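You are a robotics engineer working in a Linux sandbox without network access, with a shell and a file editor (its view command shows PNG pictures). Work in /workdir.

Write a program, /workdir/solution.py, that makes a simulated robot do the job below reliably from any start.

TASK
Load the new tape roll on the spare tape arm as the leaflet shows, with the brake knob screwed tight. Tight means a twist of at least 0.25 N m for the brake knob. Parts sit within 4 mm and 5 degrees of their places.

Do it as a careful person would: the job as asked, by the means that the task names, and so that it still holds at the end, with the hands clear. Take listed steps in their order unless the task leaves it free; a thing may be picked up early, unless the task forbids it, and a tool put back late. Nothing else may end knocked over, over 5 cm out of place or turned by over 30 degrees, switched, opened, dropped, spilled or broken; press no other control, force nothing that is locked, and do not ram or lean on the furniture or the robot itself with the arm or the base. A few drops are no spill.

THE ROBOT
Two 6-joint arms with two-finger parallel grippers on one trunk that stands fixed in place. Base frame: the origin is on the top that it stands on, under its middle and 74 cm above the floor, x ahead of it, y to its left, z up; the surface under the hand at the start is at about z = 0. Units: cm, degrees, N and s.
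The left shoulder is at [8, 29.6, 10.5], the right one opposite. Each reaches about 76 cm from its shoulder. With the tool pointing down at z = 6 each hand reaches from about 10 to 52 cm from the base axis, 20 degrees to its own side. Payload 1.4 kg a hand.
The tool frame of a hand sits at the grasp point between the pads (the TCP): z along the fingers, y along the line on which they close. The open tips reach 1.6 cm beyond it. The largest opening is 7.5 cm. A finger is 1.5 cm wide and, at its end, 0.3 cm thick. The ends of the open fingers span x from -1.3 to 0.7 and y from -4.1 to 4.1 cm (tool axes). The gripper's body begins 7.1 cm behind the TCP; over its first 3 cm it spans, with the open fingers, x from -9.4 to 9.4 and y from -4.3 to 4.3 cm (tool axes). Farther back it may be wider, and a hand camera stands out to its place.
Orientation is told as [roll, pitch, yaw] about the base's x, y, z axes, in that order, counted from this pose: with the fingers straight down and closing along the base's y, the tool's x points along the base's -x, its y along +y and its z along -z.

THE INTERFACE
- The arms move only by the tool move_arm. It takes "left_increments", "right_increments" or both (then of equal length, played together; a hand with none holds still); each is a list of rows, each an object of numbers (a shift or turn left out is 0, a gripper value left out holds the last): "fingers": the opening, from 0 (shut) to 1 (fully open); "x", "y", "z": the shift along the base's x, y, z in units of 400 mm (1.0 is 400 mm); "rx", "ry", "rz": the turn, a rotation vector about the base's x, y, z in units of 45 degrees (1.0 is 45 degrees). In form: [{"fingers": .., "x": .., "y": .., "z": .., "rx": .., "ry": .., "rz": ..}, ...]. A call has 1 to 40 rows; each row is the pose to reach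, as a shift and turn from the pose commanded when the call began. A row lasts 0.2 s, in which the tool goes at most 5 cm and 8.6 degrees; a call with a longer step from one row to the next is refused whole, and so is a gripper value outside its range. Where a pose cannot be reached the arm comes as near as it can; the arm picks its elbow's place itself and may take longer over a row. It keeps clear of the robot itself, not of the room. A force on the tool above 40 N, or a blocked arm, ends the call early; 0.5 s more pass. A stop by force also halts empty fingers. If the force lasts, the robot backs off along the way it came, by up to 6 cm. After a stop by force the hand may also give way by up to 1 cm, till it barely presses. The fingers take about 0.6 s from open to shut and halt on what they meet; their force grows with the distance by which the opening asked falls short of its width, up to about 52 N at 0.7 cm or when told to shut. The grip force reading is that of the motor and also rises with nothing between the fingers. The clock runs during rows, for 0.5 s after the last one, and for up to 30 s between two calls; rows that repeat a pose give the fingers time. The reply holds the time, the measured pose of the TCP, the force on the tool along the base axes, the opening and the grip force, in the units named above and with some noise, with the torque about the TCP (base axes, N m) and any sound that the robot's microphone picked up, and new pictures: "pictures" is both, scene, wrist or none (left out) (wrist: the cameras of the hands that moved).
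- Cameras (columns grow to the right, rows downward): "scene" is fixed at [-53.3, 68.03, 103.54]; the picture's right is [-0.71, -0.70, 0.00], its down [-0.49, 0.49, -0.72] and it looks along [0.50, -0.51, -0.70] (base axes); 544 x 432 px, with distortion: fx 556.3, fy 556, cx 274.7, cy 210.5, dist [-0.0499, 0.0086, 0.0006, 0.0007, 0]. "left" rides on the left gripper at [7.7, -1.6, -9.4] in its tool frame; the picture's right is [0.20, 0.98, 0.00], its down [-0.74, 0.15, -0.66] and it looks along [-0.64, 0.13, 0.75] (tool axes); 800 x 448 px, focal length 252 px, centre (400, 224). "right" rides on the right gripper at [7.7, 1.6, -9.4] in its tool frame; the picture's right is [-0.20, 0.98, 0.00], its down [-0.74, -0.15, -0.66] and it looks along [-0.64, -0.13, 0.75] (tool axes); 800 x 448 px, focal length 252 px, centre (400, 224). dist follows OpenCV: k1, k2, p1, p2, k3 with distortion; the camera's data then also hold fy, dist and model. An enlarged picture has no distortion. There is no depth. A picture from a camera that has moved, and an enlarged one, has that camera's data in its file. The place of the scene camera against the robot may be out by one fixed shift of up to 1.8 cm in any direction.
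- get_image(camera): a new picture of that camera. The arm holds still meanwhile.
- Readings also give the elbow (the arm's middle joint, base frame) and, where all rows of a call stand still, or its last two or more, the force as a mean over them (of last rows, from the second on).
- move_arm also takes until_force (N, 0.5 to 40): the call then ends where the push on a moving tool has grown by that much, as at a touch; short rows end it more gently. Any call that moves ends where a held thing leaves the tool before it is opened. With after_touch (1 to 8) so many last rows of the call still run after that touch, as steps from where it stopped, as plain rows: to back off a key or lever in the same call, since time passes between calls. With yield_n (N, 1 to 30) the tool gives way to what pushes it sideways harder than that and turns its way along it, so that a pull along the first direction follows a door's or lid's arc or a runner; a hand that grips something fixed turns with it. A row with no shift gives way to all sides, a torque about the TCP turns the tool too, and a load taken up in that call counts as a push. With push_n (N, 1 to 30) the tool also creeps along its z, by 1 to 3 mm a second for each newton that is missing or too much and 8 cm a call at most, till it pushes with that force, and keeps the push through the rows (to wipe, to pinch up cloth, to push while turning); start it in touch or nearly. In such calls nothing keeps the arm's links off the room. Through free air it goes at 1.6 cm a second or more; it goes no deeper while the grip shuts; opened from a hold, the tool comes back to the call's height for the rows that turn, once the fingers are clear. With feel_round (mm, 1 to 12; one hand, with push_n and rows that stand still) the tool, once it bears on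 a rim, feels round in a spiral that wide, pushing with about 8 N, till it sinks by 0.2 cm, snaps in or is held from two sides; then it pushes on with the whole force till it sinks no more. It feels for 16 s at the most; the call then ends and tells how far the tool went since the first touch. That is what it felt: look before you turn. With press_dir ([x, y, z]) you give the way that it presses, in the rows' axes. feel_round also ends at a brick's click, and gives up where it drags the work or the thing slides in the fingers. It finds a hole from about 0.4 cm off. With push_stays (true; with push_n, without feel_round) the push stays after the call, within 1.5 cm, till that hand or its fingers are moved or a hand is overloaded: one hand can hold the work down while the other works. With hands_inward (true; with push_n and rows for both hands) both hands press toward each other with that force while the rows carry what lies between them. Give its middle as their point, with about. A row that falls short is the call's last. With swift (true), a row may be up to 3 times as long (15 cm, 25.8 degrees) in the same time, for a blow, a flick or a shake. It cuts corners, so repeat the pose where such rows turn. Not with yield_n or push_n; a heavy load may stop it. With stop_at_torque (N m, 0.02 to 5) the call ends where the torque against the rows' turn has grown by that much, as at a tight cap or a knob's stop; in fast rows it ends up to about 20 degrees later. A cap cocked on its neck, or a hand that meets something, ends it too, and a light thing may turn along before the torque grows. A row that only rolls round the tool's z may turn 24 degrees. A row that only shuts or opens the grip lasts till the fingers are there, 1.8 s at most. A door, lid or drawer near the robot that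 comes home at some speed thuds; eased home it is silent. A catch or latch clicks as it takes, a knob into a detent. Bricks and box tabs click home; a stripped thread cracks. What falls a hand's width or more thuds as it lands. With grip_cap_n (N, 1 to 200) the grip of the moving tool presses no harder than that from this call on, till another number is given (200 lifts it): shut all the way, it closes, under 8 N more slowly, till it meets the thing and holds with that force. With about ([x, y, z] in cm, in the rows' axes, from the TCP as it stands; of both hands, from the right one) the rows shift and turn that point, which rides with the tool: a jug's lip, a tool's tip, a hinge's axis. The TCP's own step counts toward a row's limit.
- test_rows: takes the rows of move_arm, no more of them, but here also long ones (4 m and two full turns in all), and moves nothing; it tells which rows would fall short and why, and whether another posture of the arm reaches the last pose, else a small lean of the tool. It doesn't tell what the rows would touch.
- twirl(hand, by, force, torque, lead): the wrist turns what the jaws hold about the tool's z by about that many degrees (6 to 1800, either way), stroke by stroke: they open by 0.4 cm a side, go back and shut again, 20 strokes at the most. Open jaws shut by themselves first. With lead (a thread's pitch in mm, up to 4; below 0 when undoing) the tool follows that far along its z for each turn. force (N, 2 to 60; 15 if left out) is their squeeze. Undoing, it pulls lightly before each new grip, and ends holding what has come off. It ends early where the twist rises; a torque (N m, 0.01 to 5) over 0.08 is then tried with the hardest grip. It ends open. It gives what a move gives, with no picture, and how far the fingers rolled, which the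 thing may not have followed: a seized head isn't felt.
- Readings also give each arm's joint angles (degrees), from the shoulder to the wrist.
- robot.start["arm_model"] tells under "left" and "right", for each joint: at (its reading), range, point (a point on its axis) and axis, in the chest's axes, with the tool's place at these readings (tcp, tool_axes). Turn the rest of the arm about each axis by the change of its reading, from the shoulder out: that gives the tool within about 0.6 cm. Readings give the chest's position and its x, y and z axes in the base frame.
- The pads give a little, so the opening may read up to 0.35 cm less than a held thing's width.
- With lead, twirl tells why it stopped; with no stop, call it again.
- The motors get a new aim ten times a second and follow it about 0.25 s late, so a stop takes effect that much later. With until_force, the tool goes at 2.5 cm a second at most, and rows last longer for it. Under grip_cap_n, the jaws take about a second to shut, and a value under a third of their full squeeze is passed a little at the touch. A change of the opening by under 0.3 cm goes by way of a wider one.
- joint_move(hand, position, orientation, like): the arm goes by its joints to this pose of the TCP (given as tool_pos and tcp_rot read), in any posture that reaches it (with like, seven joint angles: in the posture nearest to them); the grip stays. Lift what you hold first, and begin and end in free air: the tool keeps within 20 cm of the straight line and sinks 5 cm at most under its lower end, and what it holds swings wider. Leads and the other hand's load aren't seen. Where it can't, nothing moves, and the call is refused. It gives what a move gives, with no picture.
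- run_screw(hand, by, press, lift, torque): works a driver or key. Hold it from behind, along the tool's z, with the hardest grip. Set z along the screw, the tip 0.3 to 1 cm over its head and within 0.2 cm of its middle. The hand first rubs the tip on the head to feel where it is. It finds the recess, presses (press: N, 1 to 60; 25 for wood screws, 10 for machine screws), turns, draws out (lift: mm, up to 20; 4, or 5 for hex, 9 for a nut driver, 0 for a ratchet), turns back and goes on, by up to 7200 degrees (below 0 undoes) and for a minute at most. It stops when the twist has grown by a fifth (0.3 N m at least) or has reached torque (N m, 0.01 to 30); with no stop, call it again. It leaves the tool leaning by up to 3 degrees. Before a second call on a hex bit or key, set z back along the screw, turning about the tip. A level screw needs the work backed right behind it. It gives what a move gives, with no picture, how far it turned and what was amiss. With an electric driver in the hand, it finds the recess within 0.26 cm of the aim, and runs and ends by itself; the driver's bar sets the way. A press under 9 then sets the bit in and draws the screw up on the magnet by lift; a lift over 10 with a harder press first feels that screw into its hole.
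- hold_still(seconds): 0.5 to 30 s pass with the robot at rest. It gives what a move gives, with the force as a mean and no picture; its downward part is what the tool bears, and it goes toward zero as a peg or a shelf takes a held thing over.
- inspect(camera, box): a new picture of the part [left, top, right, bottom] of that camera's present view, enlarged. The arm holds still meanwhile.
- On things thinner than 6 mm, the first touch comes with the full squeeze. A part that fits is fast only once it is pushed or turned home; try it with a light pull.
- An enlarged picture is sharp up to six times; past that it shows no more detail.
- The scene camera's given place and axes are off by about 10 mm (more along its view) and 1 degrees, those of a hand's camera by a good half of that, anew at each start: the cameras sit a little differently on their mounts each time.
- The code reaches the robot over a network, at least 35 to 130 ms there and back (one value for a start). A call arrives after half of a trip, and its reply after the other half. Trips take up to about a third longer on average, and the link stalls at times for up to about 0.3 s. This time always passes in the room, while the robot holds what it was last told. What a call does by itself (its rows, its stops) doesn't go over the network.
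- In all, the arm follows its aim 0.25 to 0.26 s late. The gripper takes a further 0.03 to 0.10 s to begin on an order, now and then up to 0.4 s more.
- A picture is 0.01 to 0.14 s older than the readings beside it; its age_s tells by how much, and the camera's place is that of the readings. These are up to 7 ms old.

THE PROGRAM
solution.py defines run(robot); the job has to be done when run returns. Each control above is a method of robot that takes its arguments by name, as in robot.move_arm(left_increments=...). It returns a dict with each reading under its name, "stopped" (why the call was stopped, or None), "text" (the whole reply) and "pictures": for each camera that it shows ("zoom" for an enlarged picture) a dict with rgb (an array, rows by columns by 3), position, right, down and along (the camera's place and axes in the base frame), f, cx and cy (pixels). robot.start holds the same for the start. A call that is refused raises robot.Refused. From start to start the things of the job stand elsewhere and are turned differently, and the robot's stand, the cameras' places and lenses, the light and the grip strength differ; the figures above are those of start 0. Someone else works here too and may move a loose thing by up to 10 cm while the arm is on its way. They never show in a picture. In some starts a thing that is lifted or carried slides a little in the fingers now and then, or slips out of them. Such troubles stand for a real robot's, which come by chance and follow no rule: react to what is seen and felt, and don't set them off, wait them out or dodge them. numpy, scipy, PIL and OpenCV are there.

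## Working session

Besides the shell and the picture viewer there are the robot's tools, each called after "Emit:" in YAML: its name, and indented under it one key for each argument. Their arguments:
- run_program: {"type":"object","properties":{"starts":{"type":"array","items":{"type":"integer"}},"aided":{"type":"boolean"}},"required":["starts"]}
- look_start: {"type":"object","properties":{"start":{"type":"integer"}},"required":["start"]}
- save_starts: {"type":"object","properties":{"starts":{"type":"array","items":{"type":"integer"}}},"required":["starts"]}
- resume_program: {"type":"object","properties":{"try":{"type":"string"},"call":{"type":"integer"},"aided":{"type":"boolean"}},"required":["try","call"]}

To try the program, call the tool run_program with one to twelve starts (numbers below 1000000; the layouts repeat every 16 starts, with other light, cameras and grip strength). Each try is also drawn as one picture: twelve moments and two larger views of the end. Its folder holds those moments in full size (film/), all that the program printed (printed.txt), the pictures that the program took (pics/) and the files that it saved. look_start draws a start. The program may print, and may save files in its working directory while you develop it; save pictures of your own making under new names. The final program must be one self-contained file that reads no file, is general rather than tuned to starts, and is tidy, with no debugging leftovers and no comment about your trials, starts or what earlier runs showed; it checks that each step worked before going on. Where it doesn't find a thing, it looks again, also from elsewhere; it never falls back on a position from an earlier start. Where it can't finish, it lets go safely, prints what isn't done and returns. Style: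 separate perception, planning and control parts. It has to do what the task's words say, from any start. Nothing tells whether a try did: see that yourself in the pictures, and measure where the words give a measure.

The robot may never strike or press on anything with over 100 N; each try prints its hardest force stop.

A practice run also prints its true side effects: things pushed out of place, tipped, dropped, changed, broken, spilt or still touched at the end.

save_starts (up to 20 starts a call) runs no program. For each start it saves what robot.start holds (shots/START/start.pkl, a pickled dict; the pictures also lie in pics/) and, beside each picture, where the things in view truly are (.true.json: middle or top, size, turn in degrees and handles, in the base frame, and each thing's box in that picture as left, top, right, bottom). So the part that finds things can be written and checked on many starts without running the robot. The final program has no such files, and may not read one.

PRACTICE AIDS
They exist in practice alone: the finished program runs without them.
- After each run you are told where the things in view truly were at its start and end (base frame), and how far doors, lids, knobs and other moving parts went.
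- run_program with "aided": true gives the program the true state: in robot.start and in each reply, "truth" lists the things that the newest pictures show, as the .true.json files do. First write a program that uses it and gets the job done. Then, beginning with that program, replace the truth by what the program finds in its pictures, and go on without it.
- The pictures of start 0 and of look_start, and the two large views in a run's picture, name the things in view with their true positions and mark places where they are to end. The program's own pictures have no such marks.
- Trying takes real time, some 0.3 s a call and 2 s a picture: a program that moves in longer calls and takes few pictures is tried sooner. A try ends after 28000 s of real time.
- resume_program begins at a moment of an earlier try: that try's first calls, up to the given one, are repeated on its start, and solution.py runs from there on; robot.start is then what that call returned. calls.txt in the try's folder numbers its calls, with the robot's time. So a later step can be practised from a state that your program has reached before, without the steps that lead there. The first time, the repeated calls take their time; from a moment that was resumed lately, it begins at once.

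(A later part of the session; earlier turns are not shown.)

View /workdir/runs/013_start1/film.png

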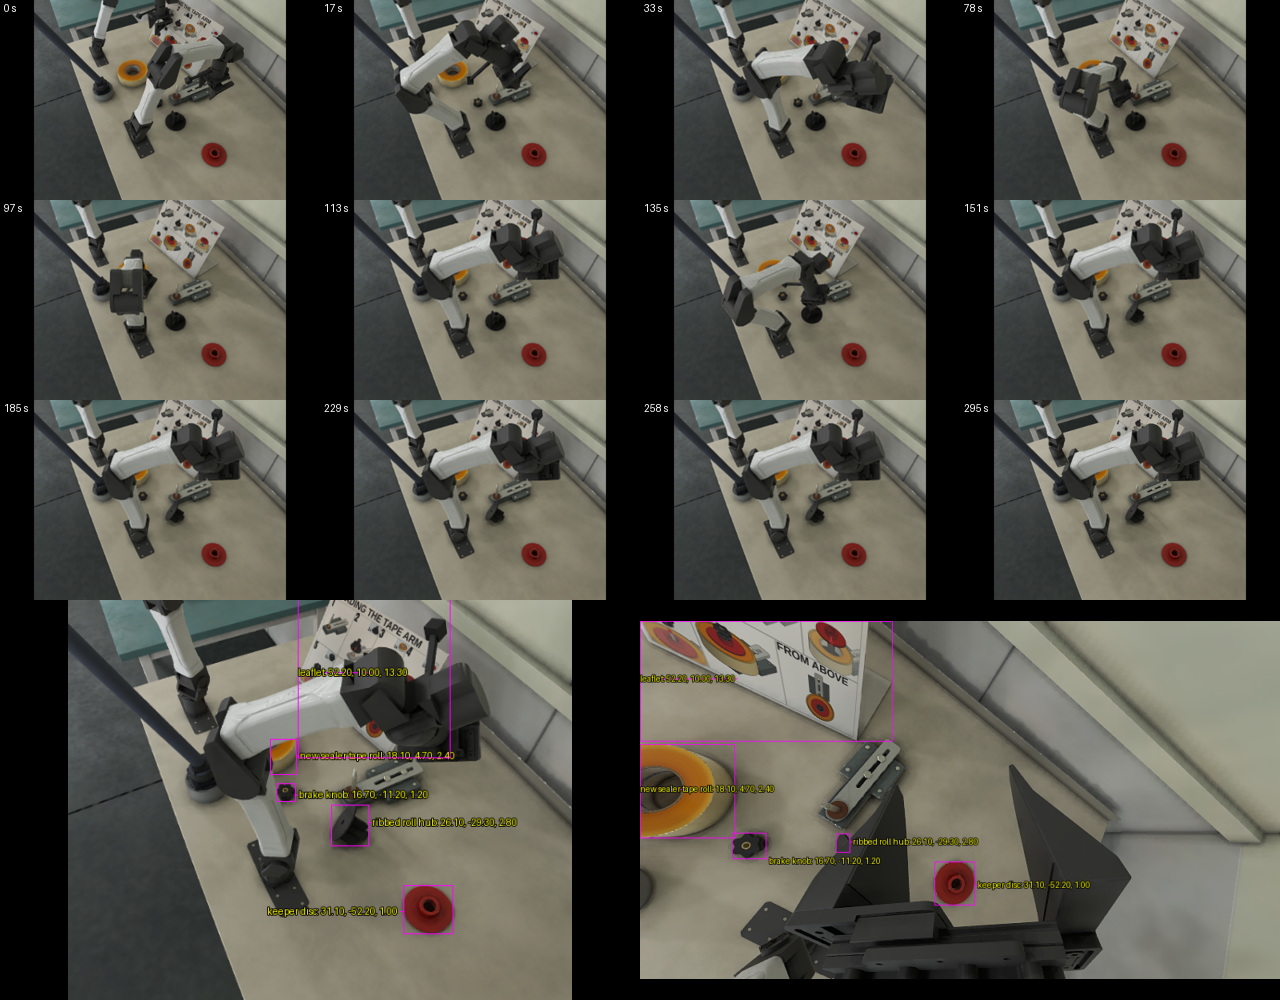

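```bash
cd /workdir && ls && wc -l src/*.py dev/*.py && cat src/a_geometry.py src/b_models.py
```

```text
build.py
dev
mont.py
pics
runs
shots
solution.py
src
start0
tmp
   248 src/a_geometry.py
   106 src/b_models.py
   522 src/c_perception.py
   335 src/d_planning.py
   154 src/e_control.py
   112 src/f_looking.py
   262 src/g_handling.py
   126 src/h_job.py
    47 dev/ba.py
    65 dev/base.py
  1865 dev/core.py
    82 dev/devlog.py
    99 dev/dims.py
    30 dev/errfit.py
    31 dev/errfit2.py
    64 dev/errmodel.py
    51 dev/exp1_body.py
    29 dev/exp2_body.py
    27 dev/fing.py
    59 dev/fing2.py
    64 dev/measure.py
    78 dev/measure2.py
     9 dev/refit.py
    29 dev/replay.py
    19 dev/resume0.py
    33 dev/t_cal.py
    15 dev/t_det.py
    13 dev/t_fing.py
    27 dev/t_plan.py
    18 dev/viz.py
  4619 total
"""Load a tape roll on the spare tape arm: hub, roll, keeper disc, then the brake knob, tight.

Lengths are in cm, joint angles in radians, poses are 4 x 4 matrices, and a twist is
(shift, rotation vector).  The file has five parts: geometry, models, perception, planning
and control, followed by the job that ties them together.
"""
from contextlib import contextmanager
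from copy import deepcopy
from dataclasses import dataclass, replace
from itertools import product

import cv2
import numpy as np
from scipy.ndimage import maximum_filter
from scipy.sparse.csgraph import shortest_path
from scipy.spatial import ConvexHull
from scipy.spatial.transform import Rotation

HANDS = ("left", "right")
DEG = np.pi / 180


class Setback(Exception):
    """A step did not work out; the job may look again and repeat it."""


# ======================================================================================
# Geometry
# ======================================================================================

def frame(position=(0, 0, 0), axes=None):
    pose = np.eye(4)
    pose[:3, 3] = position
    if axes is not None:
        pose[:3, :3] = axes
    return pose


def turned(vector):
    return Rotation.from_rotvec(vector).as_matrix()


def turn_of(axes):
    return Rotation.from_matrix(axes).as_rotvec()


def nudge(twist):
    return frame(twist[:3], turned(twist[3:]))


def twist_of(pose):
    return np.r_[pose[:3, 3], turn_of(pose[:3, :3])]


def shift(x=0.0, y=0.0, z=0.0):
    return frame((x, y, z))


def spin(angle):
    return frame(axes=turned((0, 0, angle)))


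def inverse(pose):
    return np.linalg.inv(pose)


def carry(pose, points):
    """Points given in `pose`, told in its parent frame."""
    return np.asarray(points) @ np.swapaxes(pose[..., :3, :3], -1, -2) + pose[..., None, :3, 3]


def skew(v):
    return np.array([[0, -v[2], v[1]], [v[2], 0, -v[0]], [-v[1], v[0], 0]])


def adjoint(pose):
    """Maps a twist given in `pose` to the same motion told in its parent frame."""
    axes = pose[:3, :3]
    return np.block([[axes, skew(pose[:3, 3]) @ axes], [np.zeros((3, 3)), axes]])


def length(v):
    return np.linalg.norm(v, axis=-1)


def unit(v):
    return v / np.maximum(length(v), 1e-12)[..., None]


def lean(pose):
    """The angle between a pose's z axis and its parent's."""
    return np.arccos(np.clip(pose[2, 2], -1, 1))


def heading(pose):
    return np.arctan2(pose[1, 0] - pose[0, 1], pose[0, 0] + pose[1, 1])


def unspun(pose):
    """A pose without its turn about its own z axis."""
    return pose @ spin(-heading(pose))


def wrap(angle, period=2 * np.pi):
    return (angle + period / 2) % period - period / 2


def between(start, end, count):
    """`count` poses on the straight way from `start` (left out) to `end`."""
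    swing = turn_of(end[:3, :3] @ start[:3, :3].T)
    return np.array([frame(start[:3, 3] + s * (end - start)[:3, 3], turned(s * swing) @ start[:3, :3])
                     for s in np.arange(1, count + 1) / count])


def ring(radius, z, count, start=0.0, end=2 * np.pi):
    a = start + (end - start) * (np.arange(count) + 0.5) / count
    return np.c_[radius * np.cos(a), radius * np.sin(a), np.full(count, z)]


class Tube:
    """An upright cylinder about the z axis, solid or with a bore."""

    def __init__(self, radius, bottom, top, colour=None, bore=0.0, bevel=0.0):
        self.radius, self.bottom, self.top, self.bore = radius, bottom, top, bore
        self.colour, self.bevel = colour, bevel

    def hit(self, eye, rays):
        """How far along each ray the solid begins (infinite for a miss)."""
        def crossing(radius):
            a = (rays[:, :2] ** 2).sum(1) + 1e-12
            b = rays[:, :2] @ eye[:2]
            square = b * b - a * (eye[:2] @ eye[:2] - radius ** 2)
            root = np.sqrt(np.maximum(square, 0))
            return (-b - root) / a, (-b + root) / a

        ends = (np.array([[self.bottom], [self.top]]) - eye[2]) / (rays[:, 2] + 1e-12)
        near, far = crossing(self.radius)
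        near, far = np.maximum(near, ends.min(0)), np.minimum(far, ends.max(0))
        if self.bore:
            enter, leave = crossing(self.bore)
            near = np.where((enter < near) & (near < leave), leave, near)
        return np.where((near < far) & (near > 0), near, np.inf)

    def distance(self, points):
        r, z = length(points[..., :2]), points[..., 2]
        out = np.maximum(r - self.radius, 0)
        return np.hypot(out, np.maximum(np.maximum(self.bottom - z, z - self.top), 0))

    def edges(self, eye, spacing):
        """Points and tangents on every line that can be part of the outline."""
        points, tangents = [], []
        for radius, z in product(filter(None, (self.radius, self.bore)), (self.bottom, self.top)):
            rim = ring(radius, z, max(16, int(2 * np.pi * radius / spacing)))
            points.append(rim)
            tangents.append(np.cross((0, 0, 1 / radius), rim))
        count = int((self.top - self.bottom) / spacing)
        if count and length(eye[:2]) > self.radius:
            heights = self.bottom + (self.top - self.bottom) * (np.arange(count) + 0.5) / count
            for side in (1, -1):
                a = np.arctan2(eye[1], eye[0]) + side * np.arccos(self.radius / length(eye[:2]))
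                points.append(np.outer(heights, (0, 0, 1)) + self.radius * np.array([np.cos(a), np.sin(a), 0]))
                tangents.append(np.tile((0.0, 0.0, 1.0), (count, 1)))
        return np.vstack(points), np.vstack(tangents)


class Hull:
    """The convex hull of some corner points."""

    def __init__(self, corners, colour=None, bevel=0.0):
        self.colour, self.bevel = colour, bevel
        corners = np.array(corners, float)
        hull = ConvexHull(corners)
        self.planes = np.unique(hull.equations.round(7), axis=0)
        self.lines = np.array([
            corners[np.intersect1d(hull.simplices[a], hull.simplices[b])]
            for a, beside in enumerate(hull.neighbors) for b in beside
            if a < b and hull.equations[a, :3] @ hull.equations[b, :3] < 0.9995])

    def hit(self, eye, rays):
        slope = rays @ self.planes[:, :3].T + 1e-12
        reach = -(self.planes[:, :3] @ eye + self.planes[:, 3]) / slope
        near = np.where(slope < 0, reach, -np.inf).max(1)
        far = np.where(slope > 0, reach, np.inf).min(1)
        return np.where((near < far) & (near > 0), near, np.inf)

    def distance(self, points):
        return np.maximum((points @ self.planes[:, :3].T + self.planes[:, 3]).max(-1), 0)

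    def edges(self, eye, spacing):
        spans = self.lines[:, 1] - self.lines[:, 0]
        counts = np.ceil(length(spans) / spacing).astype(int)
        which = np.repeat(np.arange(len(counts)), counts)
        share = np.concatenate([(np.arange(n) + 0.5) / n for n in counts])
        return self.lines[which, 0] + share[:, None] * spans[which], unit(spans)[which]


def box(xs, ys, zs, colour=None, bevel=0.0):
    return Hull(list(product(xs, ys, zs)), colour, bevel)


def prism(outline, bottom, top, colour, bevel=0.0):
    return Hull([(x, y, z) for x, y, *_ in outline for z in (bottom, top)], colour, bevel)


class Chain:
    """The kinematics of one arm as its motors see it.  Works on stacks of postures too."""

    def __init__(self, start, hand):
        model, moving = start["arm_model"][hand], [0, 1, 3, 4, 5, 6]
        chest = frame(start["chest position"], Rotation.from_matrix(np.array(start["chest axes"]).T).as_matrix())
        self.moving = moving
        self.zero = np.radians(model["at"])[moving]
        self.limits = np.radians(model["range"])[moving]
        self.points = carry(chest, np.array(model["point"])[moving])
        self.axes = unit(np.array(model["axis"])[moving] @ chest[:3, :3].T)
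        self.tool = chest @ frame(model["tcp"], Rotation.from_matrix(np.array(model["tool_axes"]).T).as_matrix())
        self.screws = np.zeros((6, 4, 4))
        for screw, point, axis in zip(self.screws, self.points, self.axes):
            screw[:3, :3], screw[:3, 3] = skew(axis), np.cross(point, axis)

    def forward(self, q):
        """The tool's pose, and a point on each joint's axis and its direction."""
        angle = (np.asarray(q) - self.zero)[..., None, None]
        links = np.eye(4) + np.sin(angle) * self.screws + (1 - np.cos(angle)) * (self.screws @ self.screws)
        for k in range(1, 6):
            links[..., k, :, :] = links[..., k - 1, :, :] @ links[..., k, :, :]
        points = np.einsum("...kij,kj->...ki", links[..., :3, :3], self.points) + links[..., :3, 3]
        return links[..., 5, :, :] @ self.tool, points, np.einsum("...kij,kj->...ki", links[..., :3, :3], self.axes)

    def solve(self, poses, seed):
        """Joint angles near `seed` for tool poses, and how far they stay inside the joint limits."""
        q = np.broadcast_to(seed, poses.shape[:-2] + (6,)).copy()
        lever = 15.0
        for _ in range(50):
            tool, points, axes = self.forward(q)
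            swing = poses[..., :3, :3] @ np.swapaxes(tool[..., :3, :3], -1, -2)
            error = np.concatenate([(poses - tool)[..., :3, 3],
                                    lever * turn_of(swing.reshape(-1, 3, 3)).reshape(q.shape[:-1] + (3,))], -1)
            if np.abs(error).max() < 1e-3:
                break
            rates = np.concatenate([np.cross(axes, tool[..., None, :3, 3] - points), lever * axes], -1)
            step = np.linalg.solve(rates @ np.swapaxes(rates, -1, -2) + 0.3 * np.eye(6), rates @ error[..., None])[..., 0]
            q += step / np.maximum(1, np.abs(step).max(-1, keepdims=True) / 0.4)
            q[..., 2] = np.maximum(q[..., 2], 20 * DEG)
        margin = np.minimum(q - self.limits[:, 0], self.limits[:, 1] - q).min(-1)
        return q, np.where(np.abs(error).max(-1) < 0.02, margin, -np.inf)


# ======================================================================================
# Models: the things of the job and the robot's own body
# ======================================================================================

TABLE = (150, 138, 115)
BLACK, RED, ORANGE, CREAM, CARD = (30, 29, 26), (140, 25, 22), (200, 125, 20), (175, 155, 100), (125, 120, 110)
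BROWN, SLATE, PLATE, STEEL, BRASS = (105, 55, 35), (72, 77, 72), (135, 133, 120), (140, 132, 115), (150, 115, 50)
FINGER_GREY = (55, 50, 45)

WASHER_TOP, SHOULDER, SPINDLE_TIP = 3.1, 9.6, 12.2
THREAD_START, THREAD_PITCH = 11.05, 0.125     # where the loose knob comes to rest; its way per turn


@dataclass
class Thing:
    """A thing stands on its frame's xy plane; its z axis is the one the spindle runs along."""
    title: str
    solids: list
    radius: float           # of the whole thing
    height: float
    period: float           # the turn after which it looks the same (0: it is round)
    patch: tuple            # its mark from above: hue, height, ring of that hue, ring free of it
    seat: float = 0.0       # the height at which it stands on the tape arm
    grip_width: float = 0.0
    grip_height: float = 0.0    # of the fingertips above its underside
    grip_offset: float = 0.0    # of the grip from its axis, along the closing line
    capture: float = 0.0        # the height of its underside when it first meets what guides it
    least_match: float = 0.55   # the share of its outline that must show for it to count as seen
    shadow: float = -1.0        # below this height its outline is lost in its own shadow


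def hub_solids():
    rib = [(r, y, z) for r, z in ((1.0, 0.3), (3.73, 0.3), (3.73, 3.85), (3.33, 4.85), (1.0, 4.85)) for y in (-0.29, 0.29)]
    return [Tube(4.78, 0, 0.3, BLACK), Tube(1.29, 0.3, 6.57, BLACK, bore=0.62, bevel=0.1),
            *(Hull(carry(spin(k * 120 * DEG), rib), BLACK) for k in range(3))]


def roll_solids():
    return [Tube(8.1, 0, 4.74, CREAM, bore=4.15), Tube(8.03, 4.74, 4.8, ORANGE, bore=4.15, bevel=0.05),
            Tube(4.15, 0, 4.76, CARD, bore=3.82)]


def disc_solids():
    return [Tube(5.2, 0, 0.4, RED, bore=1.4, bevel=0.06), Tube(2.1, 0.4, 2.0, RED, bore=1.4, bevel=0.06)]


def knob_solids():
    a = np.radians([-18, -10, -3.5, 3.5, 10, 18])
    lobe = np.vstack([(2.14 + 0.28 * np.cos(6 * a))[:, None] * np.c_[np.cos(a), np.sin(a), 0 * a], (1, 0, 0)])
    return [Tube(1.9, 0, 0.85, BLACK, bevel=0.12), Tube(1.88, 0.85, 2.35, BLACK, bore=0.68, bevel=0.15),
            Tube(0.68, 0.85, 2.35, BRASS),
            *(prism(carry(spin(k * 60 * DEG), lobe), 0.82, 2.38, BLACK, 0.35) for k in range(6))]


def tape_arm_solids():
    bar = [*(ring(2.12, 0, 14, 90 * DEG, 270 * DEG) - (0.35, 0, 0)), (19.3, 2.1), (19.3, -2.1), (20, 1.4), (20, -1.4)]
    return [box((-2.9, 7.15), (-2.9, 2.9), (0, 2), SLATE, 0.2), box((7.15, 16.9), (-5.4, 5.4), (0, 2), SLATE, 0.2),
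            prism(bar, 2, 2.75, SLATE), prism(bar, 2.75, 2.8, PLATE), Tube(2.0, 2.8, WASHER_TOP, BROWN, bevel=0.04),
            Tube(0.6, WASHER_TOP, SHOULDER, STEEL, bevel=0.1), Tube(0.4, SHOULDER, SPINDLE_TIP, STEEL, bevel=0.25)]


THINGS = {
    "arm": Thing("tape arm", tape_arm_solids(), 20.0, SPINDLE_TIP, 360 * DEG,
                 ("brown", WASHER_TOP, (0.8, 1.7), (2.6, 3.6)), least_match=0.5, shadow=0.4),
    "hub": Thing("hub", hub_solids(), 4.8, 6.6, 120 * DEG, ("black", 0.3, (0.0, 4.4), (5.6, 7.0)),
                 seat=WASHER_TOP, grip_width=2.55, grip_height=5.15, capture=SPINDLE_TIP),
    "roll": Thing("tape roll", roll_solids(), 8.1, 4.8, 0.0, ("orange", 4.8, (4.6, 7.5), (9.0, 10.5)),
                  seat=WASHER_TOP + 0.4, grip_width=4.4, grip_height=2.0, grip_offset=5.95, capture=WASHER_TOP + 4.8),
    "disc": Thing("keeper disc", disc_solids(), 5.2, 2.0, 0.0, ("red", 0.4, (2.0, 4.7), (5.9, 7.2)),
                  seat=WASHER_TOP + 5.2, grip_width=4.1, grip_height=0.75, capture=WASHER_TOP + 6.6),
    "knob": Thing("brake knob", knob_solids(), 2.4, 2.35, 60 * DEG, ("black", 2.35, (1.05, 1.7), (3.2, 4.4)),
                  seat=WASHER_TOP + 7.2, grip_width=4.55, grip_height=0.7, capture=SPINDLE_TIP),
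}
ORDER = ("hub", "roll", "disc", "knob")

FULL_GAP, FINGERTIP = 7.5, 1.6
# Sections of a finger along the tool's z: z, near edge, far edge, pad face, back.
FINGER = np.array([(1.6, 0.54, -0.53, 0.0, 0.29), (0.3, 0.56, -1.93, 0.06, 0.5), (-1.14, 0.59, -3.13, 0.125, 0.73),
                   (-3.2, 0.62, -4.9, 0.22, 1.555), (-4.99, 0.65, -6.33, 0.3, 2.27), (-6.1, 0.65, -8.5, 0.35, 2.3)])
FINGERS = {side: [Hull([(x, side * y, z) for z, near, far, pad, back in FINGER[k:k + 2]
                        for x, y in ((near, pad), (near, back), (far, pad), (far, pad + 0.25))], FINGER_GREY)
                  for k in range(len(FINGER) - 1)] for side in (1, -1)}
PALM = box((-9.4, 1.0), (-6.6, 6.6), (-10.5, -5.8))
HAND_SHADE = Hull([*product((1.2, -1), (-4.6, 4.6), (2.2,)), *product((1.5, -9.4), (-7, 7), (-5, -10.5))])
# Balls (x, y, z, radius) that fill a finger, and the rest of the hand, in the tool's frame.
FINGER_BALLS = np.array([(0, 0.15, 1.2, 0.45), (0, 0.25, 0.3, 0.6), (-1.1, 0.25, 0.3, 0.6), (-0.2, 0.4, -1.1, 0.8),
                         (-2.1, 0.3, -1.1, 0.8), (-0.5, 0.8, -2.9, 1.15), (-3.3, 0.5, -2.9, 1.1), (-0.7, 1.2, -4.9, 1.45),
                         (-3.5, 1.1, -5, 1.4), (-6.6, 1.1, -5.8, 1.5)])
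HAND_BALLS = np.array([*((x, y, -8.3, 2.2) for x, y in product((-1, -4.4, -7.8), (-2.9, 0, 2.9))),
                       (-4.4, 0, -12.5, 3.4), (-4.4, 0, -17, 3.4), (2.5, 0, -13.5, 1.8), (8.3, 0, -10.2, 3.3)])
MAST_BALLS = np.array([(-2, 0, 2, 5.5), (-2, 0, 8, 4.5), *((-2 - 0.3 * k, 0, 8 + k, 4) for k in range(5, 50, 5))])

# Balls along the links: from one joint toward another, the share of that way, the radius.
LINKS = [(0, 0, 0, 5.0), (0, 1, 1, 5.0), *((1, 2, s, 3.8) for s in (0.25, 0.5, 0.75)), (1, 2, 1, 5.0),
         *((2, 3, s, 4.2) for s in (0.25, 0.5, 0.75)), (2, 3, 1, 4.5), (3, 4, 1, 4.3), (4, 5, 1, 3.8)]
LINK_BALLS = len(LINKS)


def robot_balls(tool, joints, gap):
    """Balls that fill an arm, from its foot to its fingers, for poses of its tool and joints."""
    own = np.vstack([HAND_BALLS, *((FINGER_BALLS + (0, gap / 2, 0, 0)) * (1, side, 1, 1) for side in (1, -1))])
    centres = np.stack([joints[..., a, :] * (1 - s) + joints[..., b, :] * s for a, b, s, _ in LINKS], -2)
    return (np.concatenate([centres, carry(tool, own[:, :3])], -2),
            np.r_[[radius for *_, radius in LINKS], own[:, 3]])
```

```bash
cd /workdir && cat src/c_perception.py
```

```text
# ======================================================================================
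# Perception: one filter holds the arms' calibration and the places of all things
# ======================================================================================

class World:
    """An extended Kalman filter over poses.

    Per arm it holds where the arm stands, the offsets of its joints, the play in them and how
    its camera sits.  Per thing it holds a pose relative to what carries it: the table (None),
    a hand or the tape arm.  The table top is the plane z = 0.
    """

    def __init__(self, start):
        self.chain = {hand: Chain(start, hand) for hand in HANDS}
        self.q, self.gap, self.value, self.parent = {}, {}, {}, {}
        keys = [*product(HANDS, ("stand", "offset", "play", "mount")), *THINGS]
        self.slot = {key: slice(6 * k, 6 * k + 6) for k, key in enumerate(keys)}
        self.covariance = np.zeros((6 * len(keys),) * 2)
        self.read(start)
        for hand in HANDS:
            picture = start["pictures"][hand]
            axes = Rotation.from_matrix(np.array([picture[k] for k in ("right", "down", "along")]).T).as_matrix()
            self.value[hand, "mount"] = inverse(motor_pose(start, hand)) @ frame(picture["position"], axes)
            self.value[hand, "stand"] = np.eye(4)
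            self.value[hand, "offset"], self.value[hand, "play"] = np.zeros(6), np.zeros(6)
        self.doubt_calibration(1.0)

    def forget(self, key, spread):
        rows = self.slot[key]
        self.covariance[rows], self.covariance[:, rows] = 0, 0
        self.loosen(key, spread)

    def loosen(self, key, spread, about=np.eye(4)):
        """Add doubt to a pose, along and round the axes of the frame `about` within it."""
        root = adjoint(about) * spread
        self.covariance[self.slot[key], self.slot[key]] += root @ root.T

    def doubt_calibration(self, share):
        for hand in HANDS:
            self.forget((hand, "stand"), share * np.r_[1.5, 1.5, 1.5, 0.7 * DEG, 0.7 * DEG, 0])
            self.forget((hand, "offset"), share * np.radians([1.2, 1, 1, 3, 2, 2]))
            self.forget((hand, "mount"), share * np.r_[[0.45] * 3, [0.7 * DEG] * 3])
            self.forget((hand, "play"), np.full(6, 0.12 * DEG))

    def read(self, reply):
        """Take in the arms' readings; the play in a joint is new once the joint has moved."""
        for hand, chain in self.chain.items():
            q = chain.solve(motor_pose(reply, hand), np.radians(reply[hand + "_joint angles"])[chain.moving])[0]
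            if hand in self.q:
                moved = np.abs(q - self.q[hand]).max()
                kept = np.exp(-moved / (20 * DEG)) * (0.9 if moved > 0.05 * DEG else 1)
                rows = self.slot[hand, "play"]
                self.value[hand, "play"] *= kept
                self.covariance[rows] *= kept
                self.covariance[:, rows] *= kept
                play = 0.25 if self.parent.get("roll") == hand else 0.12
                self.loosen((hand, "play"), np.full(6, play * DEG * np.sqrt(1 - kept ** 2)))
                self.loosen((hand, "offset"), np.full(6, 0.02 * DEG * (1 - kept)))
            self.q[hand], self.gap[hand] = q, reply[hand + "_finger_gap"]

    def put(self, name, parent, pose, spread):
        """Start afresh with a thing at `pose` relative to `parent`."""
        self.parent[name], self.value[name] = parent, pose
        self.forget(name, np.multiply(spread, (1, 1, 1, 1, 1, THINGS[name].period > 0)))

    def turn(self, name, angle):
        """Turn the belief about a thing round its own axis."""
        rows, back = self.slot[name], adjoint(spin(-angle))
        self.value[name] = self.value[name] @ spin(angle)
        self.covariance[rows] = back @ self.covariance[rows]
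        self.covariance[:, rows] = self.covariance[:, rows] @ back.T

    def save(self):
        return deepcopy((self.value, self.parent, self.covariance))

    def restore(self, saved):
        self.value, self.parent, self.covariance = saved

    def lose(self, name):
        self.parent.pop(name, None)

    def on(self, parent):
        return [name for name, carrier in self.parent.items() if carrier == parent and name != "arm"]

    def hand_over(self, name, parent, spread):
        self.put(name, parent, inverse(self.pose(parent)) @ self.pose(name), spread)

    def hold_to(self, name, pose, spread):
        """Update with the knowledge that a thing has about `pose`, whatever its turn."""
        miss = inverse(self.value[name]) @ pose @ spin(heading(self.value[name]))
        information = np.diag(np.r_[np.square(spread) ** -1.0, 0])
        self.absorb(name, self.parent[name], information, information @ twist_of(miss), np.zeros((6, 6)))

    @contextmanager
    def supposing(self, **places):
        """For planning: as if some things had another (parent, pose)."""
        parents, values = dict(self.parent), dict(self.value)
        for name, (parent, pose) in places.items():
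            self.parent[name], self.value[name] = parent, pose
        try:
            yield
        finally:
            self.parent, self.value = parents, values

    def joint_error(self, hand):
        return self.value[hand, "offset"] + self.value[hand, "play"]

    def arm(self, hand, q=None):
        """The true tool pose and joint places of an arm whose motors read `q`."""
        tool, joints, _ = self.chain[hand].forward((self.q[hand] if q is None else q) + self.joint_error(hand))
        return self.value[hand, "stand"] @ tool, carry(self.value[hand, "stand"], joints)

    def posture(self, hand, poses, seed):
        """What the motors must read for the tool to be truly at `poses`, and the margin to their limits."""
        chain, error = self.chain[hand], self.joint_error(hand)
        q, margin = chain.solve(inverse(self.value[hand, "stand"]) @ poses, seed + error)
        inside = np.minimum(q - error - chain.limits[:, 0], chain.limits[:, 1] - q + error).min(-1)
        return q - error, np.where(np.isfinite(margin), inside, margin)

    def balls(self, hand, q=None, gap=None):
        return robot_balls(*self.arm(hand, q), self.gap[hand] if gap is None else gap)

    def pose(self, key):
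        """The pose of a hand, of a thing or of a camera (hand, "mount")."""
        if key is None:
            return np.eye(4)
        if key in HANDS:
            return self.arm(key)[0]
        return self.pose(self.parent[key] if key in THINGS else key[0]) @ self.value[key]

    def rates(self, key):
        """How that pose moves, as a twist in the base frame, with each value of the filter."""
        if key in THINGS or isinstance(key, tuple):
            rates = self.rates(self.parent[key] if key in THINGS else key[0])
            rates[:, self.slot[key]] = adjoint(self.pose(key))
            return rates
        rates = np.zeros((6, len(self.covariance)))
        if key is not None:
            _, points, axes = self.chain[key].forward(self.q[key] + self.joint_error(key))
            stand = adjoint(self.value[key, "stand"])
            rates[:, self.slot[key, "stand"]] = stand
            rates[:, self.slot[key, "offset"]] = rates[:, self.slot[key, "play"]] = \
                stand @ np.c_[np.cross(points, axes), axes].T
        return rates

    def relative_rates(self, key, other):
        """How `key` moves against `other`, as a twist in its own frame."""
        return adjoint(inverse(self.pose(key))) @ (self.rates(key) - self.rates(other))

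    def uncertainty(self, key, other):
        rates = self.relative_rates(key, other)
        return rates @ self.covariance @ rates.T

    def absorb(self, key, other, information, pull, noise):
        """Update with a measured twist of `key` against `other`, given in information form."""
        rates = self.relative_rates(key, other)
        cross = self.covariance @ rates.T
        gain = cross @ inverse(np.eye(6) + information @ (rates @ cross + noise))
        self.covariance -= gain @ information @ cross.T
        self.covariance = (self.covariance + self.covariance.T) / 2
        step = gain @ pull
        for name, value in self.value.items():
            change = step[self.slot[name]]
            self.value[name] = value + change if value.ndim == 1 else value @ nudge(change)


def motor_pose(reply, hand):
    axes = Rotation.from_euler("xyz", reply[hand + "_tcp_rot"], degrees=True).as_matrix() @ np.diag([-1.0, 1, -1])
    return frame(reply[hand + "_tool_pos"], axes)


class View:
    """A picture of a hand's camera, with the arms' postures when it was taken."""

    def __init__(self, hand, picture, reply, tint=1.0):
        self.hand, self.reply, self.camera = hand, reply, (hand, "mount")
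        self.focal, self.centre = picture["f"], np.array([picture["cx"], picture["cy"]])
        self.rgb = picture["rgb"].astype(np.float32) * np.float32(tint)
        self.size = np.array(self.rgb.shape[1::-1])
        self.slopes = {}

    def project(self, points):
        return self.centre + self.focal * points[..., :2] / np.maximum(points[..., 2:], 0.1)

    def rays(self, pixels):
        return np.c_[(pixels - self.centre) / self.focal, np.ones(len(pixels))]

    def inside(self, pixels, border=3):
        return ((pixels > border) & (pixels < self.size - border)).all(-1)

    def flow(self, pose, points):
        """The pixels of a thing's points, and how they move with a twist of the thing."""
        seen = carry(pose, points)
        lens = np.zeros((len(points), 2, 3))
        lens[:, 0, 0] = lens[:, 1, 1] = 1
        lens[:, :, 2] = -seen[:, :2] / seen[:, 2:]
        lens = lens @ pose[:3, :3] * (self.focal / seen[:, 2, None, None])
        return self.project(seen), np.concatenate([lens, np.cross(points[:, None], lens)], 2)

    def slope(self, blur):
        """The colour gradient, scaled so that it gives the height of a step."""
        if blur not in self.slopes:
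            soft = cv2.GaussianBlur(self.rgb, (0, 0), blur) * (np.hypot(blur, 1) * 2.5 / 8)
            self.slopes[blur] = np.dstack([cv2.Sobel(soft, -1, 1, 0), cv2.Sobel(soft, -1, 0, 1)])
        return self.slopes[blur]


def finger_solids(gap):
    return [(shift(y=side * gap / 2), solid) for side in (1, -1) for solid in FINGERS[side]]


def body_solids(world, key):
    """(pose in the body, solid) for a thing, or for the fingers of a hand."""
    return finger_solids(world.gap[key]) if key in HANDS else [(np.eye(4), solid) for solid in THINGS[key].solids]


def trace(world, view, pixels, moved=None):
    """What the camera should see at each pixel: the solid (None: table) and whether that is sure.

    `moved` gives a body and the pose relative to the camera that it is to be tried at.
    """
    camera = inverse(world.pose(view.camera))
    rays = view.rays(pixels)
    depth, seen = np.full(len(rays), np.inf), np.full(len(rays), None)
    for key in (*world.parent, view.hand):
        pose = moved[1] if moved and moved[0] == key else camera @ world.pose(key)
        for place, solid in body_solids(world, key) + [(np.eye(4), PALM)] * (key == view.hand):
            local = inverse(pose @ place)
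            reach = solid.hit(local[:3, 3], rays @ local[:3, :3].T)
            seen[reach < depth] = solid
            depth = np.minimum(depth, reach)
    sure = seen != PALM
    own_links = (column[:10] for column in world.balls(view.hand))
    for centres, radii in (world.balls(other_hand(view.hand)), own_links, (MAST_BALLS[:, :3], MAST_BALLS[:, 3])):
        centres = carry(camera, centres)
        along = unit(rays) @ centres.T
        sure &= ~(((centres ** 2).sum(1) - along ** 2 < (radii + 0.15) ** 2) & (along > 0)
                  & (along - radii < (depth * length(rays))[:, None] + 0.5)).any(1)
    return seen, sure


def other_hand(hand):
    return HANDS[1 - HANDS.index(hand)]


SHADE = 0.85


class Outline:
    """The edges of a body that a view should show, if the body has `pose` against the camera."""

    def __init__(self, world, view, key, pose):
        eye = inverse(pose)[:3, 3]
        size = 4.0 if key in HANDS else min(THINGS[key].radius, 6.0)
        found = []
        for place, solid in body_solids(world, key):
            local = pose @ place
            points, tangents = solid.edges(eye - place[:3, 3], max(size / 14, 2 * length(eye) / view.focal))
            seen = carry(local, points)
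            pixels = view.project(seen)
            normals = unit(view.project(carry(local, points + 0.01 * tangents)) - pixels)[:, ::-1] * (1, -1)
            step = normals * (0.004 * view.focal / seen[:, 2:])
            plus, minus = (np.isfinite(solid.hit(eye - place[:3, 3], view.rays(pixels + s) @ local[:3, :3]))
                           for s in (step, -step))
            keep = (plus != minus) & (seen[:, 2] > 3) & view.inside(pixels, 6)
            inward = np.where(plus, 1, -1)[:, None]
            into = inward * unit(np.cross(tangents, points + place[:3, 3] - eye))
            points = points + into * solid.bevel * (np.abs(into[:, 2]) + length(into[:, :2]) - 1)[:, None]
            found.append((carry(place, points)[keep], pixels[keep], (inward * normals)[keep], np.full(keep.sum(), solid)))
        points, pixels, normals, owners = (np.concatenate(column) for column in zip(*found))
        solids, sure = trace(world, view, np.vstack([pixels + 1.5 * normals, pixels - 1.5 * normals]), (key, pose))
        inner, outer = np.array([getattr(solid, "colour", None) or TABLE for solid in solids], float).reshape(2, -1, 3)
        contrast, shading = inner - outer, unit(inner + outer)
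        keep = (solids[:len(points)] == owners) & sure.reshape(2, -1).all(0) & (length(contrast) > 55)
        if key in THINGS:
            keep &= points[:, 2] > THINGS[key].shadow
        self.points, self.normals, self.owners = points[keep], normals[keep], owners[keep]
        # Where the hue tells the two sides apart, a mere change of brightness counts for little.
        weights = (contrast - SHADE * shading * (contrast * shading).sum(1, keepdims=True))[keep]
        self.weights = weights / (weights * contrast[keep]).sum(1, keepdims=True)

    def __len__(self):
        return len(self.points)


def search_outline(view, outline, pose, prior):
    """The twist, within the prior, that lays the outline best on the picture's edges."""
    some = np.linspace(0, len(outline) - 1, min(len(outline), 110)).astype(int)
    pixels, flow = view.flow(pose, outline.points[some])
    normals, weights = outline.normals[some], outline.weights[some]
    across, along = ((n[:, :, None] * weights[:, None, :]).reshape(-1, 6).astype(np.float32)
                     for n in (normals, normals[:, ::-1] * (1, -1)))
    root = np.linalg.cholesky(prior + 1e-10 * np.eye(6))
    _, effect, mix = np.linalg.svd((flow @ root).reshape(-1, 6) / np.sqrt(len(some)), full_matrices=False)
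    basis = root @ mix.T
    flow = (flow @ basis).reshape(-1, 6)
    random = np.random.default_rng(0)
    tries = random.normal(size=(int(np.clip(60 * effect[0], 200, 2000)), 6)) * 1.4
    tries[0] = 0
    for blur in [b for b in (9, 6, 6, 4, 4) if b < effect[0] / 2.5] + [2.5, 2.5, 1.5, 1.5]:
        at = pixels + (tries @ flow.T).reshape(len(tries), -1, 2)
        whole = np.clip(at, 0, view.size - 1).astype(int)
        slope = view.slope(blur)[whole[..., 1], whole[..., 0]]
        match = np.einsum("tpc,pc->tp", slope, across) - np.abs(np.einsum("tpc,pc->tp", slope, along))
        score = (np.clip(match, -0.1, 0.6) * view.inside(at, 0)).mean(1) * 120 - (tries ** 2).sum(1) / 2
        best = tries[np.argsort(-score)[:12]]
        spread = np.minimum(0.6, 0.8 * blur / np.maximum(effect, 1e-6))
        tries = np.vstack([best, np.repeat(best, 25, 0) + random.normal(size=(300, 6)) * spread])
    return basis @ best[0]


def find_edges(view, outline, pixels, reach):
    """For each point of the outline: how far along its normal the edge is, and how strong."""
    steps = np.arange(-reach - 0.5, reach + 0.75, 0.5)
    at = pixels[:, None] + outline.normals[:, None] * steps[:, None] - 0.5
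    slope = cv2.remap(view.slope(0.8), *at.astype(np.float32).transpose(2, 0, 1), cv2.INTER_LINEAR)
    profile = np.einsum("psac,pa,pc->ps", slope.reshape(*at.shape, 3), outline.normals, outline.weights)
    before, here, after = profile[:, :-2], profile[:, 1:-1], profile[:, 2:]
    peaks = np.clip(here, 0, 0.9) * ((here >= before) & (here > after))
    best = (peaks * np.exp(-0.5 * (steps[1:-1] / reach) ** 2)).argmax(1)
    before, here, after, strength = (x[np.arange(len(best)), best] for x in (before, here, after, peaks))
    return steps[best + 1] + np.clip(0.25 * (before - after) / (before - 2 * here + after - 1e-9), -0.25, 0.25), strength


@dataclass
class Match:
    twist: np.ndarray
    information: np.ndarray
    pull: np.ndarray
    count: int          # edge points that should show
    quality: float      # the share of them that do


def match_outline(world, view, key, pose, prior):
    """Fit a body to a view, starting from `pose` against the camera; None if too little of it shows."""
    outline = Outline(world, view, key, pose)
    if len(outline) < 20:
        return None
    twist = search_outline(view, outline, pose, prior)
    for reaches in ((4, 3), (2.5, 2, 2)):
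        outline = Outline(world, view, key, pose @ nudge(twist))
        if len(outline) < 20:
            return None
        tolerance = 0.45 + 0.015 * view.focal / np.median(carry(pose, outline.points)[:, 2])
        for reach in reaches:
            pixels, flow = view.flow(pose @ nudge(twist), outline.points)
            rates = np.einsum("pa,pak->pk", outline.normals, flow)
            offsets, strength = find_edges(view, outline, pixels, reach * tolerance)
            offsets += rates @ twist
            for _ in range(3):
                miss = (offsets - rates @ twist) / tolerance
                weight = (strength > 0.25) / (1 + miss ** 2) / tolerance ** 2 * min(1, 80 / len(outline))
                information = rates.T @ (rates * weight[:, None])
                pull = rates.T @ (weight * offsets)
                twist = prior @ np.linalg.solve(np.eye(6) + information @ prior, pull)
    return Match(twist, information, pull, len(outline), np.mean((strength > 0.25) * np.exp(-miss ** 2 / 4)))


def model_noise(pose):
    """How far a fitted pose is off for reasons that more edge points cannot cure."""
    sight = inverse(pose)[:3, 3]
    noise = np.diag(np.r_[[0.015] * 3, [0.15 * DEG] * 3] ** 2)
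    noise[:3, :3] += 0.004 ** 2 * np.outer(sight, sight)
    return noise


def track(world, view, key, any_turn=False):
    """Refine a body from a view.  True: it is there; False: it is not; None: the view cannot tell."""
    pose = inverse(world.pose(view.camera)) @ world.pose(key)
    noise = model_noise(pose)
    turns = [0.0]
    if any_turn and THINGS[key].period:
        turns = wrap(np.arange(0, THINGS[key].period - 1e-6, 12 * DEG), THINGS[key].period)
        world.loosen(key, (0, 0, 0, 0, 0, 6 * DEG))
    prior = world.uncertainty(key, view.camera) + noise
    matches = []
    for turn in turns:
        back = adjoint(spin(-turn))
        match = match_outline(world, view, key, pose @ spin(turn), back @ prior @ back.T)
        if match:
            matches.append((match.quality, turn, match))
    if not matches:
        return None
    quality, turn, match = max(matches, key=lambda m: m[0])
    if quality < (THINGS[key].least_match if key in THINGS else 0.6):
        return False
    if turn:
        world.turn(key, turn)
    world.absorb(key, view.camera, match.information, match.pull, model_noise(pose @ spin(turn)))
    return True


def hue_maps(rgb):
    """For each hue of the job's things, how much each pixel has it (0 to 1)."""
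    def above(x, low, high):
        return np.clip((x - low) / (high - low), 0, 1)

    red, green, blue = np.moveaxis(np.log(cv2.GaussianBlur(rgb, (0, 0), 0.7) + 10), 2, 0)
    redness, yellowness = red - green, green - blue
    return {"red": above(redness, 0.7, 1.0),
            "orange": above(yellowness, 0.6, 0.9) * above(redness, 0.1, 0.25),
            "brown": (above(redness, 0.25, 0.4) * above(redness, 1.1, 0.85) * above(yellowness, 0.85, 0.6)
                      * above(yellowness, 0.05, 0.2)),
            "black": above(green, 4.3, 4.0) * above(redness, 0.45, 0.25),
            "brass": above(red - blue, 0.45, 0.7)}


def free_pixels(world, view):
    """The part of a picture that the robot itself does not cover."""
    grid = np.stack(np.meshgrid(*(np.arange(3, n, 6) for n in view.size)), -1)
    solids, sure = trace(world, view, grid.reshape(-1, 2).astype(float))
    free = sure & np.array([getattr(solid, "colour", None) != FINGER_GREY for solid in solids])
    free = cv2.erode(free.reshape(grid.shape[:2]).astype(np.uint8), np.ones((3, 3)))
    return cv2.resize(free, tuple(view.size.tolist()), interpolation=cv2.INTER_NEAREST).astype(np.float32)


CELL, WORK_AREA = 0.25, np.array([(-8.0, -82.0), (68.0, 82.0)])


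def from_above(world, view, image, height):
    """An image laid on the level plane at `height`, as a map of the work area (x along columns)."""
    plane = inverse(world.pose(view.camera)) @ np.array(
        [[CELL, 0, WORK_AREA[0, 0]], [0, CELL, WORK_AREA[0, 1]], [0, 0, height], [0, 0, 1]])
    lens = np.array([[view.focal, 0, view.centre[0] - 0.5], [0, view.focal, view.centre[1] - 0.5], [0, 0, 1]])
    columns, rows = np.diff(WORK_AREA, axis=0)[0].astype(int) * round(1 / CELL)
    laid = cv2.warpPerspective(image, lens @ plane[:3], (columns, rows), flags=cv2.INTER_LINEAR | cv2.WARP_INVERSE_MAP)
    depth = plane[2, 0] * np.arange(columns) + plane[2, 1] * np.arange(rows)[:, None] + plane[2, 2]
    return laid * (depth > 3).astype(np.float32).reshape(depth.shape + (1,) * (laid.ndim - 2))


def table_tint(world, view):
    """The gains that give the table its usual colour in this view; None if too little of it shows."""
    front = np.s_[int(30 / CELL):int(134 / CELL), int(18 / CELL):int(50 / CELL)]
    free = from_above(world, view, free_pixels(world, view), 0)[front] > 0.99
    if free.sum() * CELL ** 2 < 400:
        return None
    return TABLE / np.median(from_above(world, view, view.rgb, 0)[front][free], axis=0)


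def sightings(world, view, names):
    """Where a view shows what may be the named things, standing on the table: (score, name, pixel)."""
    hues, free = hue_maps(view.rgb), free_pixels(world, view)
    camera = world.pose(view.camera)
    found = []
    for name in names:
        hue, height, body, halo = THINGS[name].patch
        valid = from_above(world, view, free, height)

        def share(hue, radii):
            n = int(radii[1] / CELL)
            r = np.hypot(*np.ogrid[-n:n + 1, -n:n + 1]) * CELL
            kernel = ((r >= radii[0]) & (r <= radii[1])).astype(np.float32)
            kernel /= kernel.sum()
            weight = cv2.filter2D(valid, -1, kernel, borderType=cv2.BORDER_CONSTANT)
            total = cv2.filter2D(from_above(world, view, hues[hue], height) * valid, -1, kernel)
            return np.where(weight > 0.6, total / np.maximum(weight, 0.6), np.nan)

        score = share(hue, body) - share(hue, halo)
        if name == "knob":
            score *= np.clip(share("brass", (0.3, 0.8)) * 3, 0, 1)
        score = np.nan_to_num(score)
        rows, columns = np.nonzero((score == maximum_filter(score, int(6 / CELL))) & (score > 0.4))
        for row, column in zip(rows, columns):
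            place = np.r_[WORK_AREA[0] + CELL * np.array([column, row]), height]
            if length((place - camera[:3, 3])[:2]) < 2.5 * (camera[2, 3] - height):
                found.append((score[row, column], name, view.project(carry(inverse(camera), [place]))[0]))
    return found


def pin(world, view, name, pixel):
    """Update with the pixel at which a thing's patch was sighted, if it fits what is known."""
    pose = inverse(world.pose(view.camera)) @ world.pose(name)
    patch = np.array([(0, 0, THINGS[name].patch[1])])
    (expected,), (flow,) = view.flow(pose, patch)
    blur = 0.6 * view.focal / length(pose[:3, 3])
    miss = pixel - expected
    spread = flow @ world.uncertainty(name, view.camera) @ flow.T + blur ** 2 * np.eye(2)
    if pose[2, 3] > 3 and miss @ np.linalg.solve(spread, miss) < 16:
        world.absorb(name, view.camera, flow.T @ flow / blur ** 2, flow.T @ miss / blur ** 2, np.zeros((6, 6)))


def locate(world, views, names):
    """Find things on the table afresh.  A sighting counts once the thing's outline fits there."""
    seen = []
    for view in views:
        world.read(view.reply)
        seen += [(*sighting, view) for sighting in sightings(world, view, names)]
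    seen.sort(key=lambda sighting: -sighting[0])
    for name in names:
        world.lose(name)
        own = [(pixel, view) for _, what, pixel, view in seen if what == name]
        for pixel, view in own[:6]:
            world.read(view.reply)
            before = world.save()
            camera = world.pose(view.camera)
            ray = camera[:3, :3] @ view.rays(pixel[None])[0]
            x, y, _ = camera[:3, 3] + ray * (THINGS[name].patch[1] - camera[2, 3]) / ray[2]
            world.put(name, None, shift(x, y), (10, 10, 0.01, 0.1 * DEG, 0.1 * DEG, 0))
            pin(world, view, name, pixel)
            if track(world, view, name, any_turn=True):
                break
            world.restore(before)
        for pixel, view in own * (name in world.parent):
            world.read(view.reply)
            pin(world, view, name, pixel)
    world.read(views[-1].reply)
    return [name for name in names if name not in world.parent]


def calibrate(world, views):
    """Fit the arms to views of the whole table, starting from what the sightings gave."""
    for share in (0.5, 0.25):
        world.doubt_calibration(share)
        for name in world.parent:
            world.forget(name, (2 * share, 2 * share, 0.01, 0.1 * DEG, 0.1 * DEG, 3 * DEG * (THINGS[name].period > 0)))
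        for view in views:
            world.read(view.reply)
            for key in (view.hand, *world.parent):
                track(world, view, key)
            view.slopes.clear()
```

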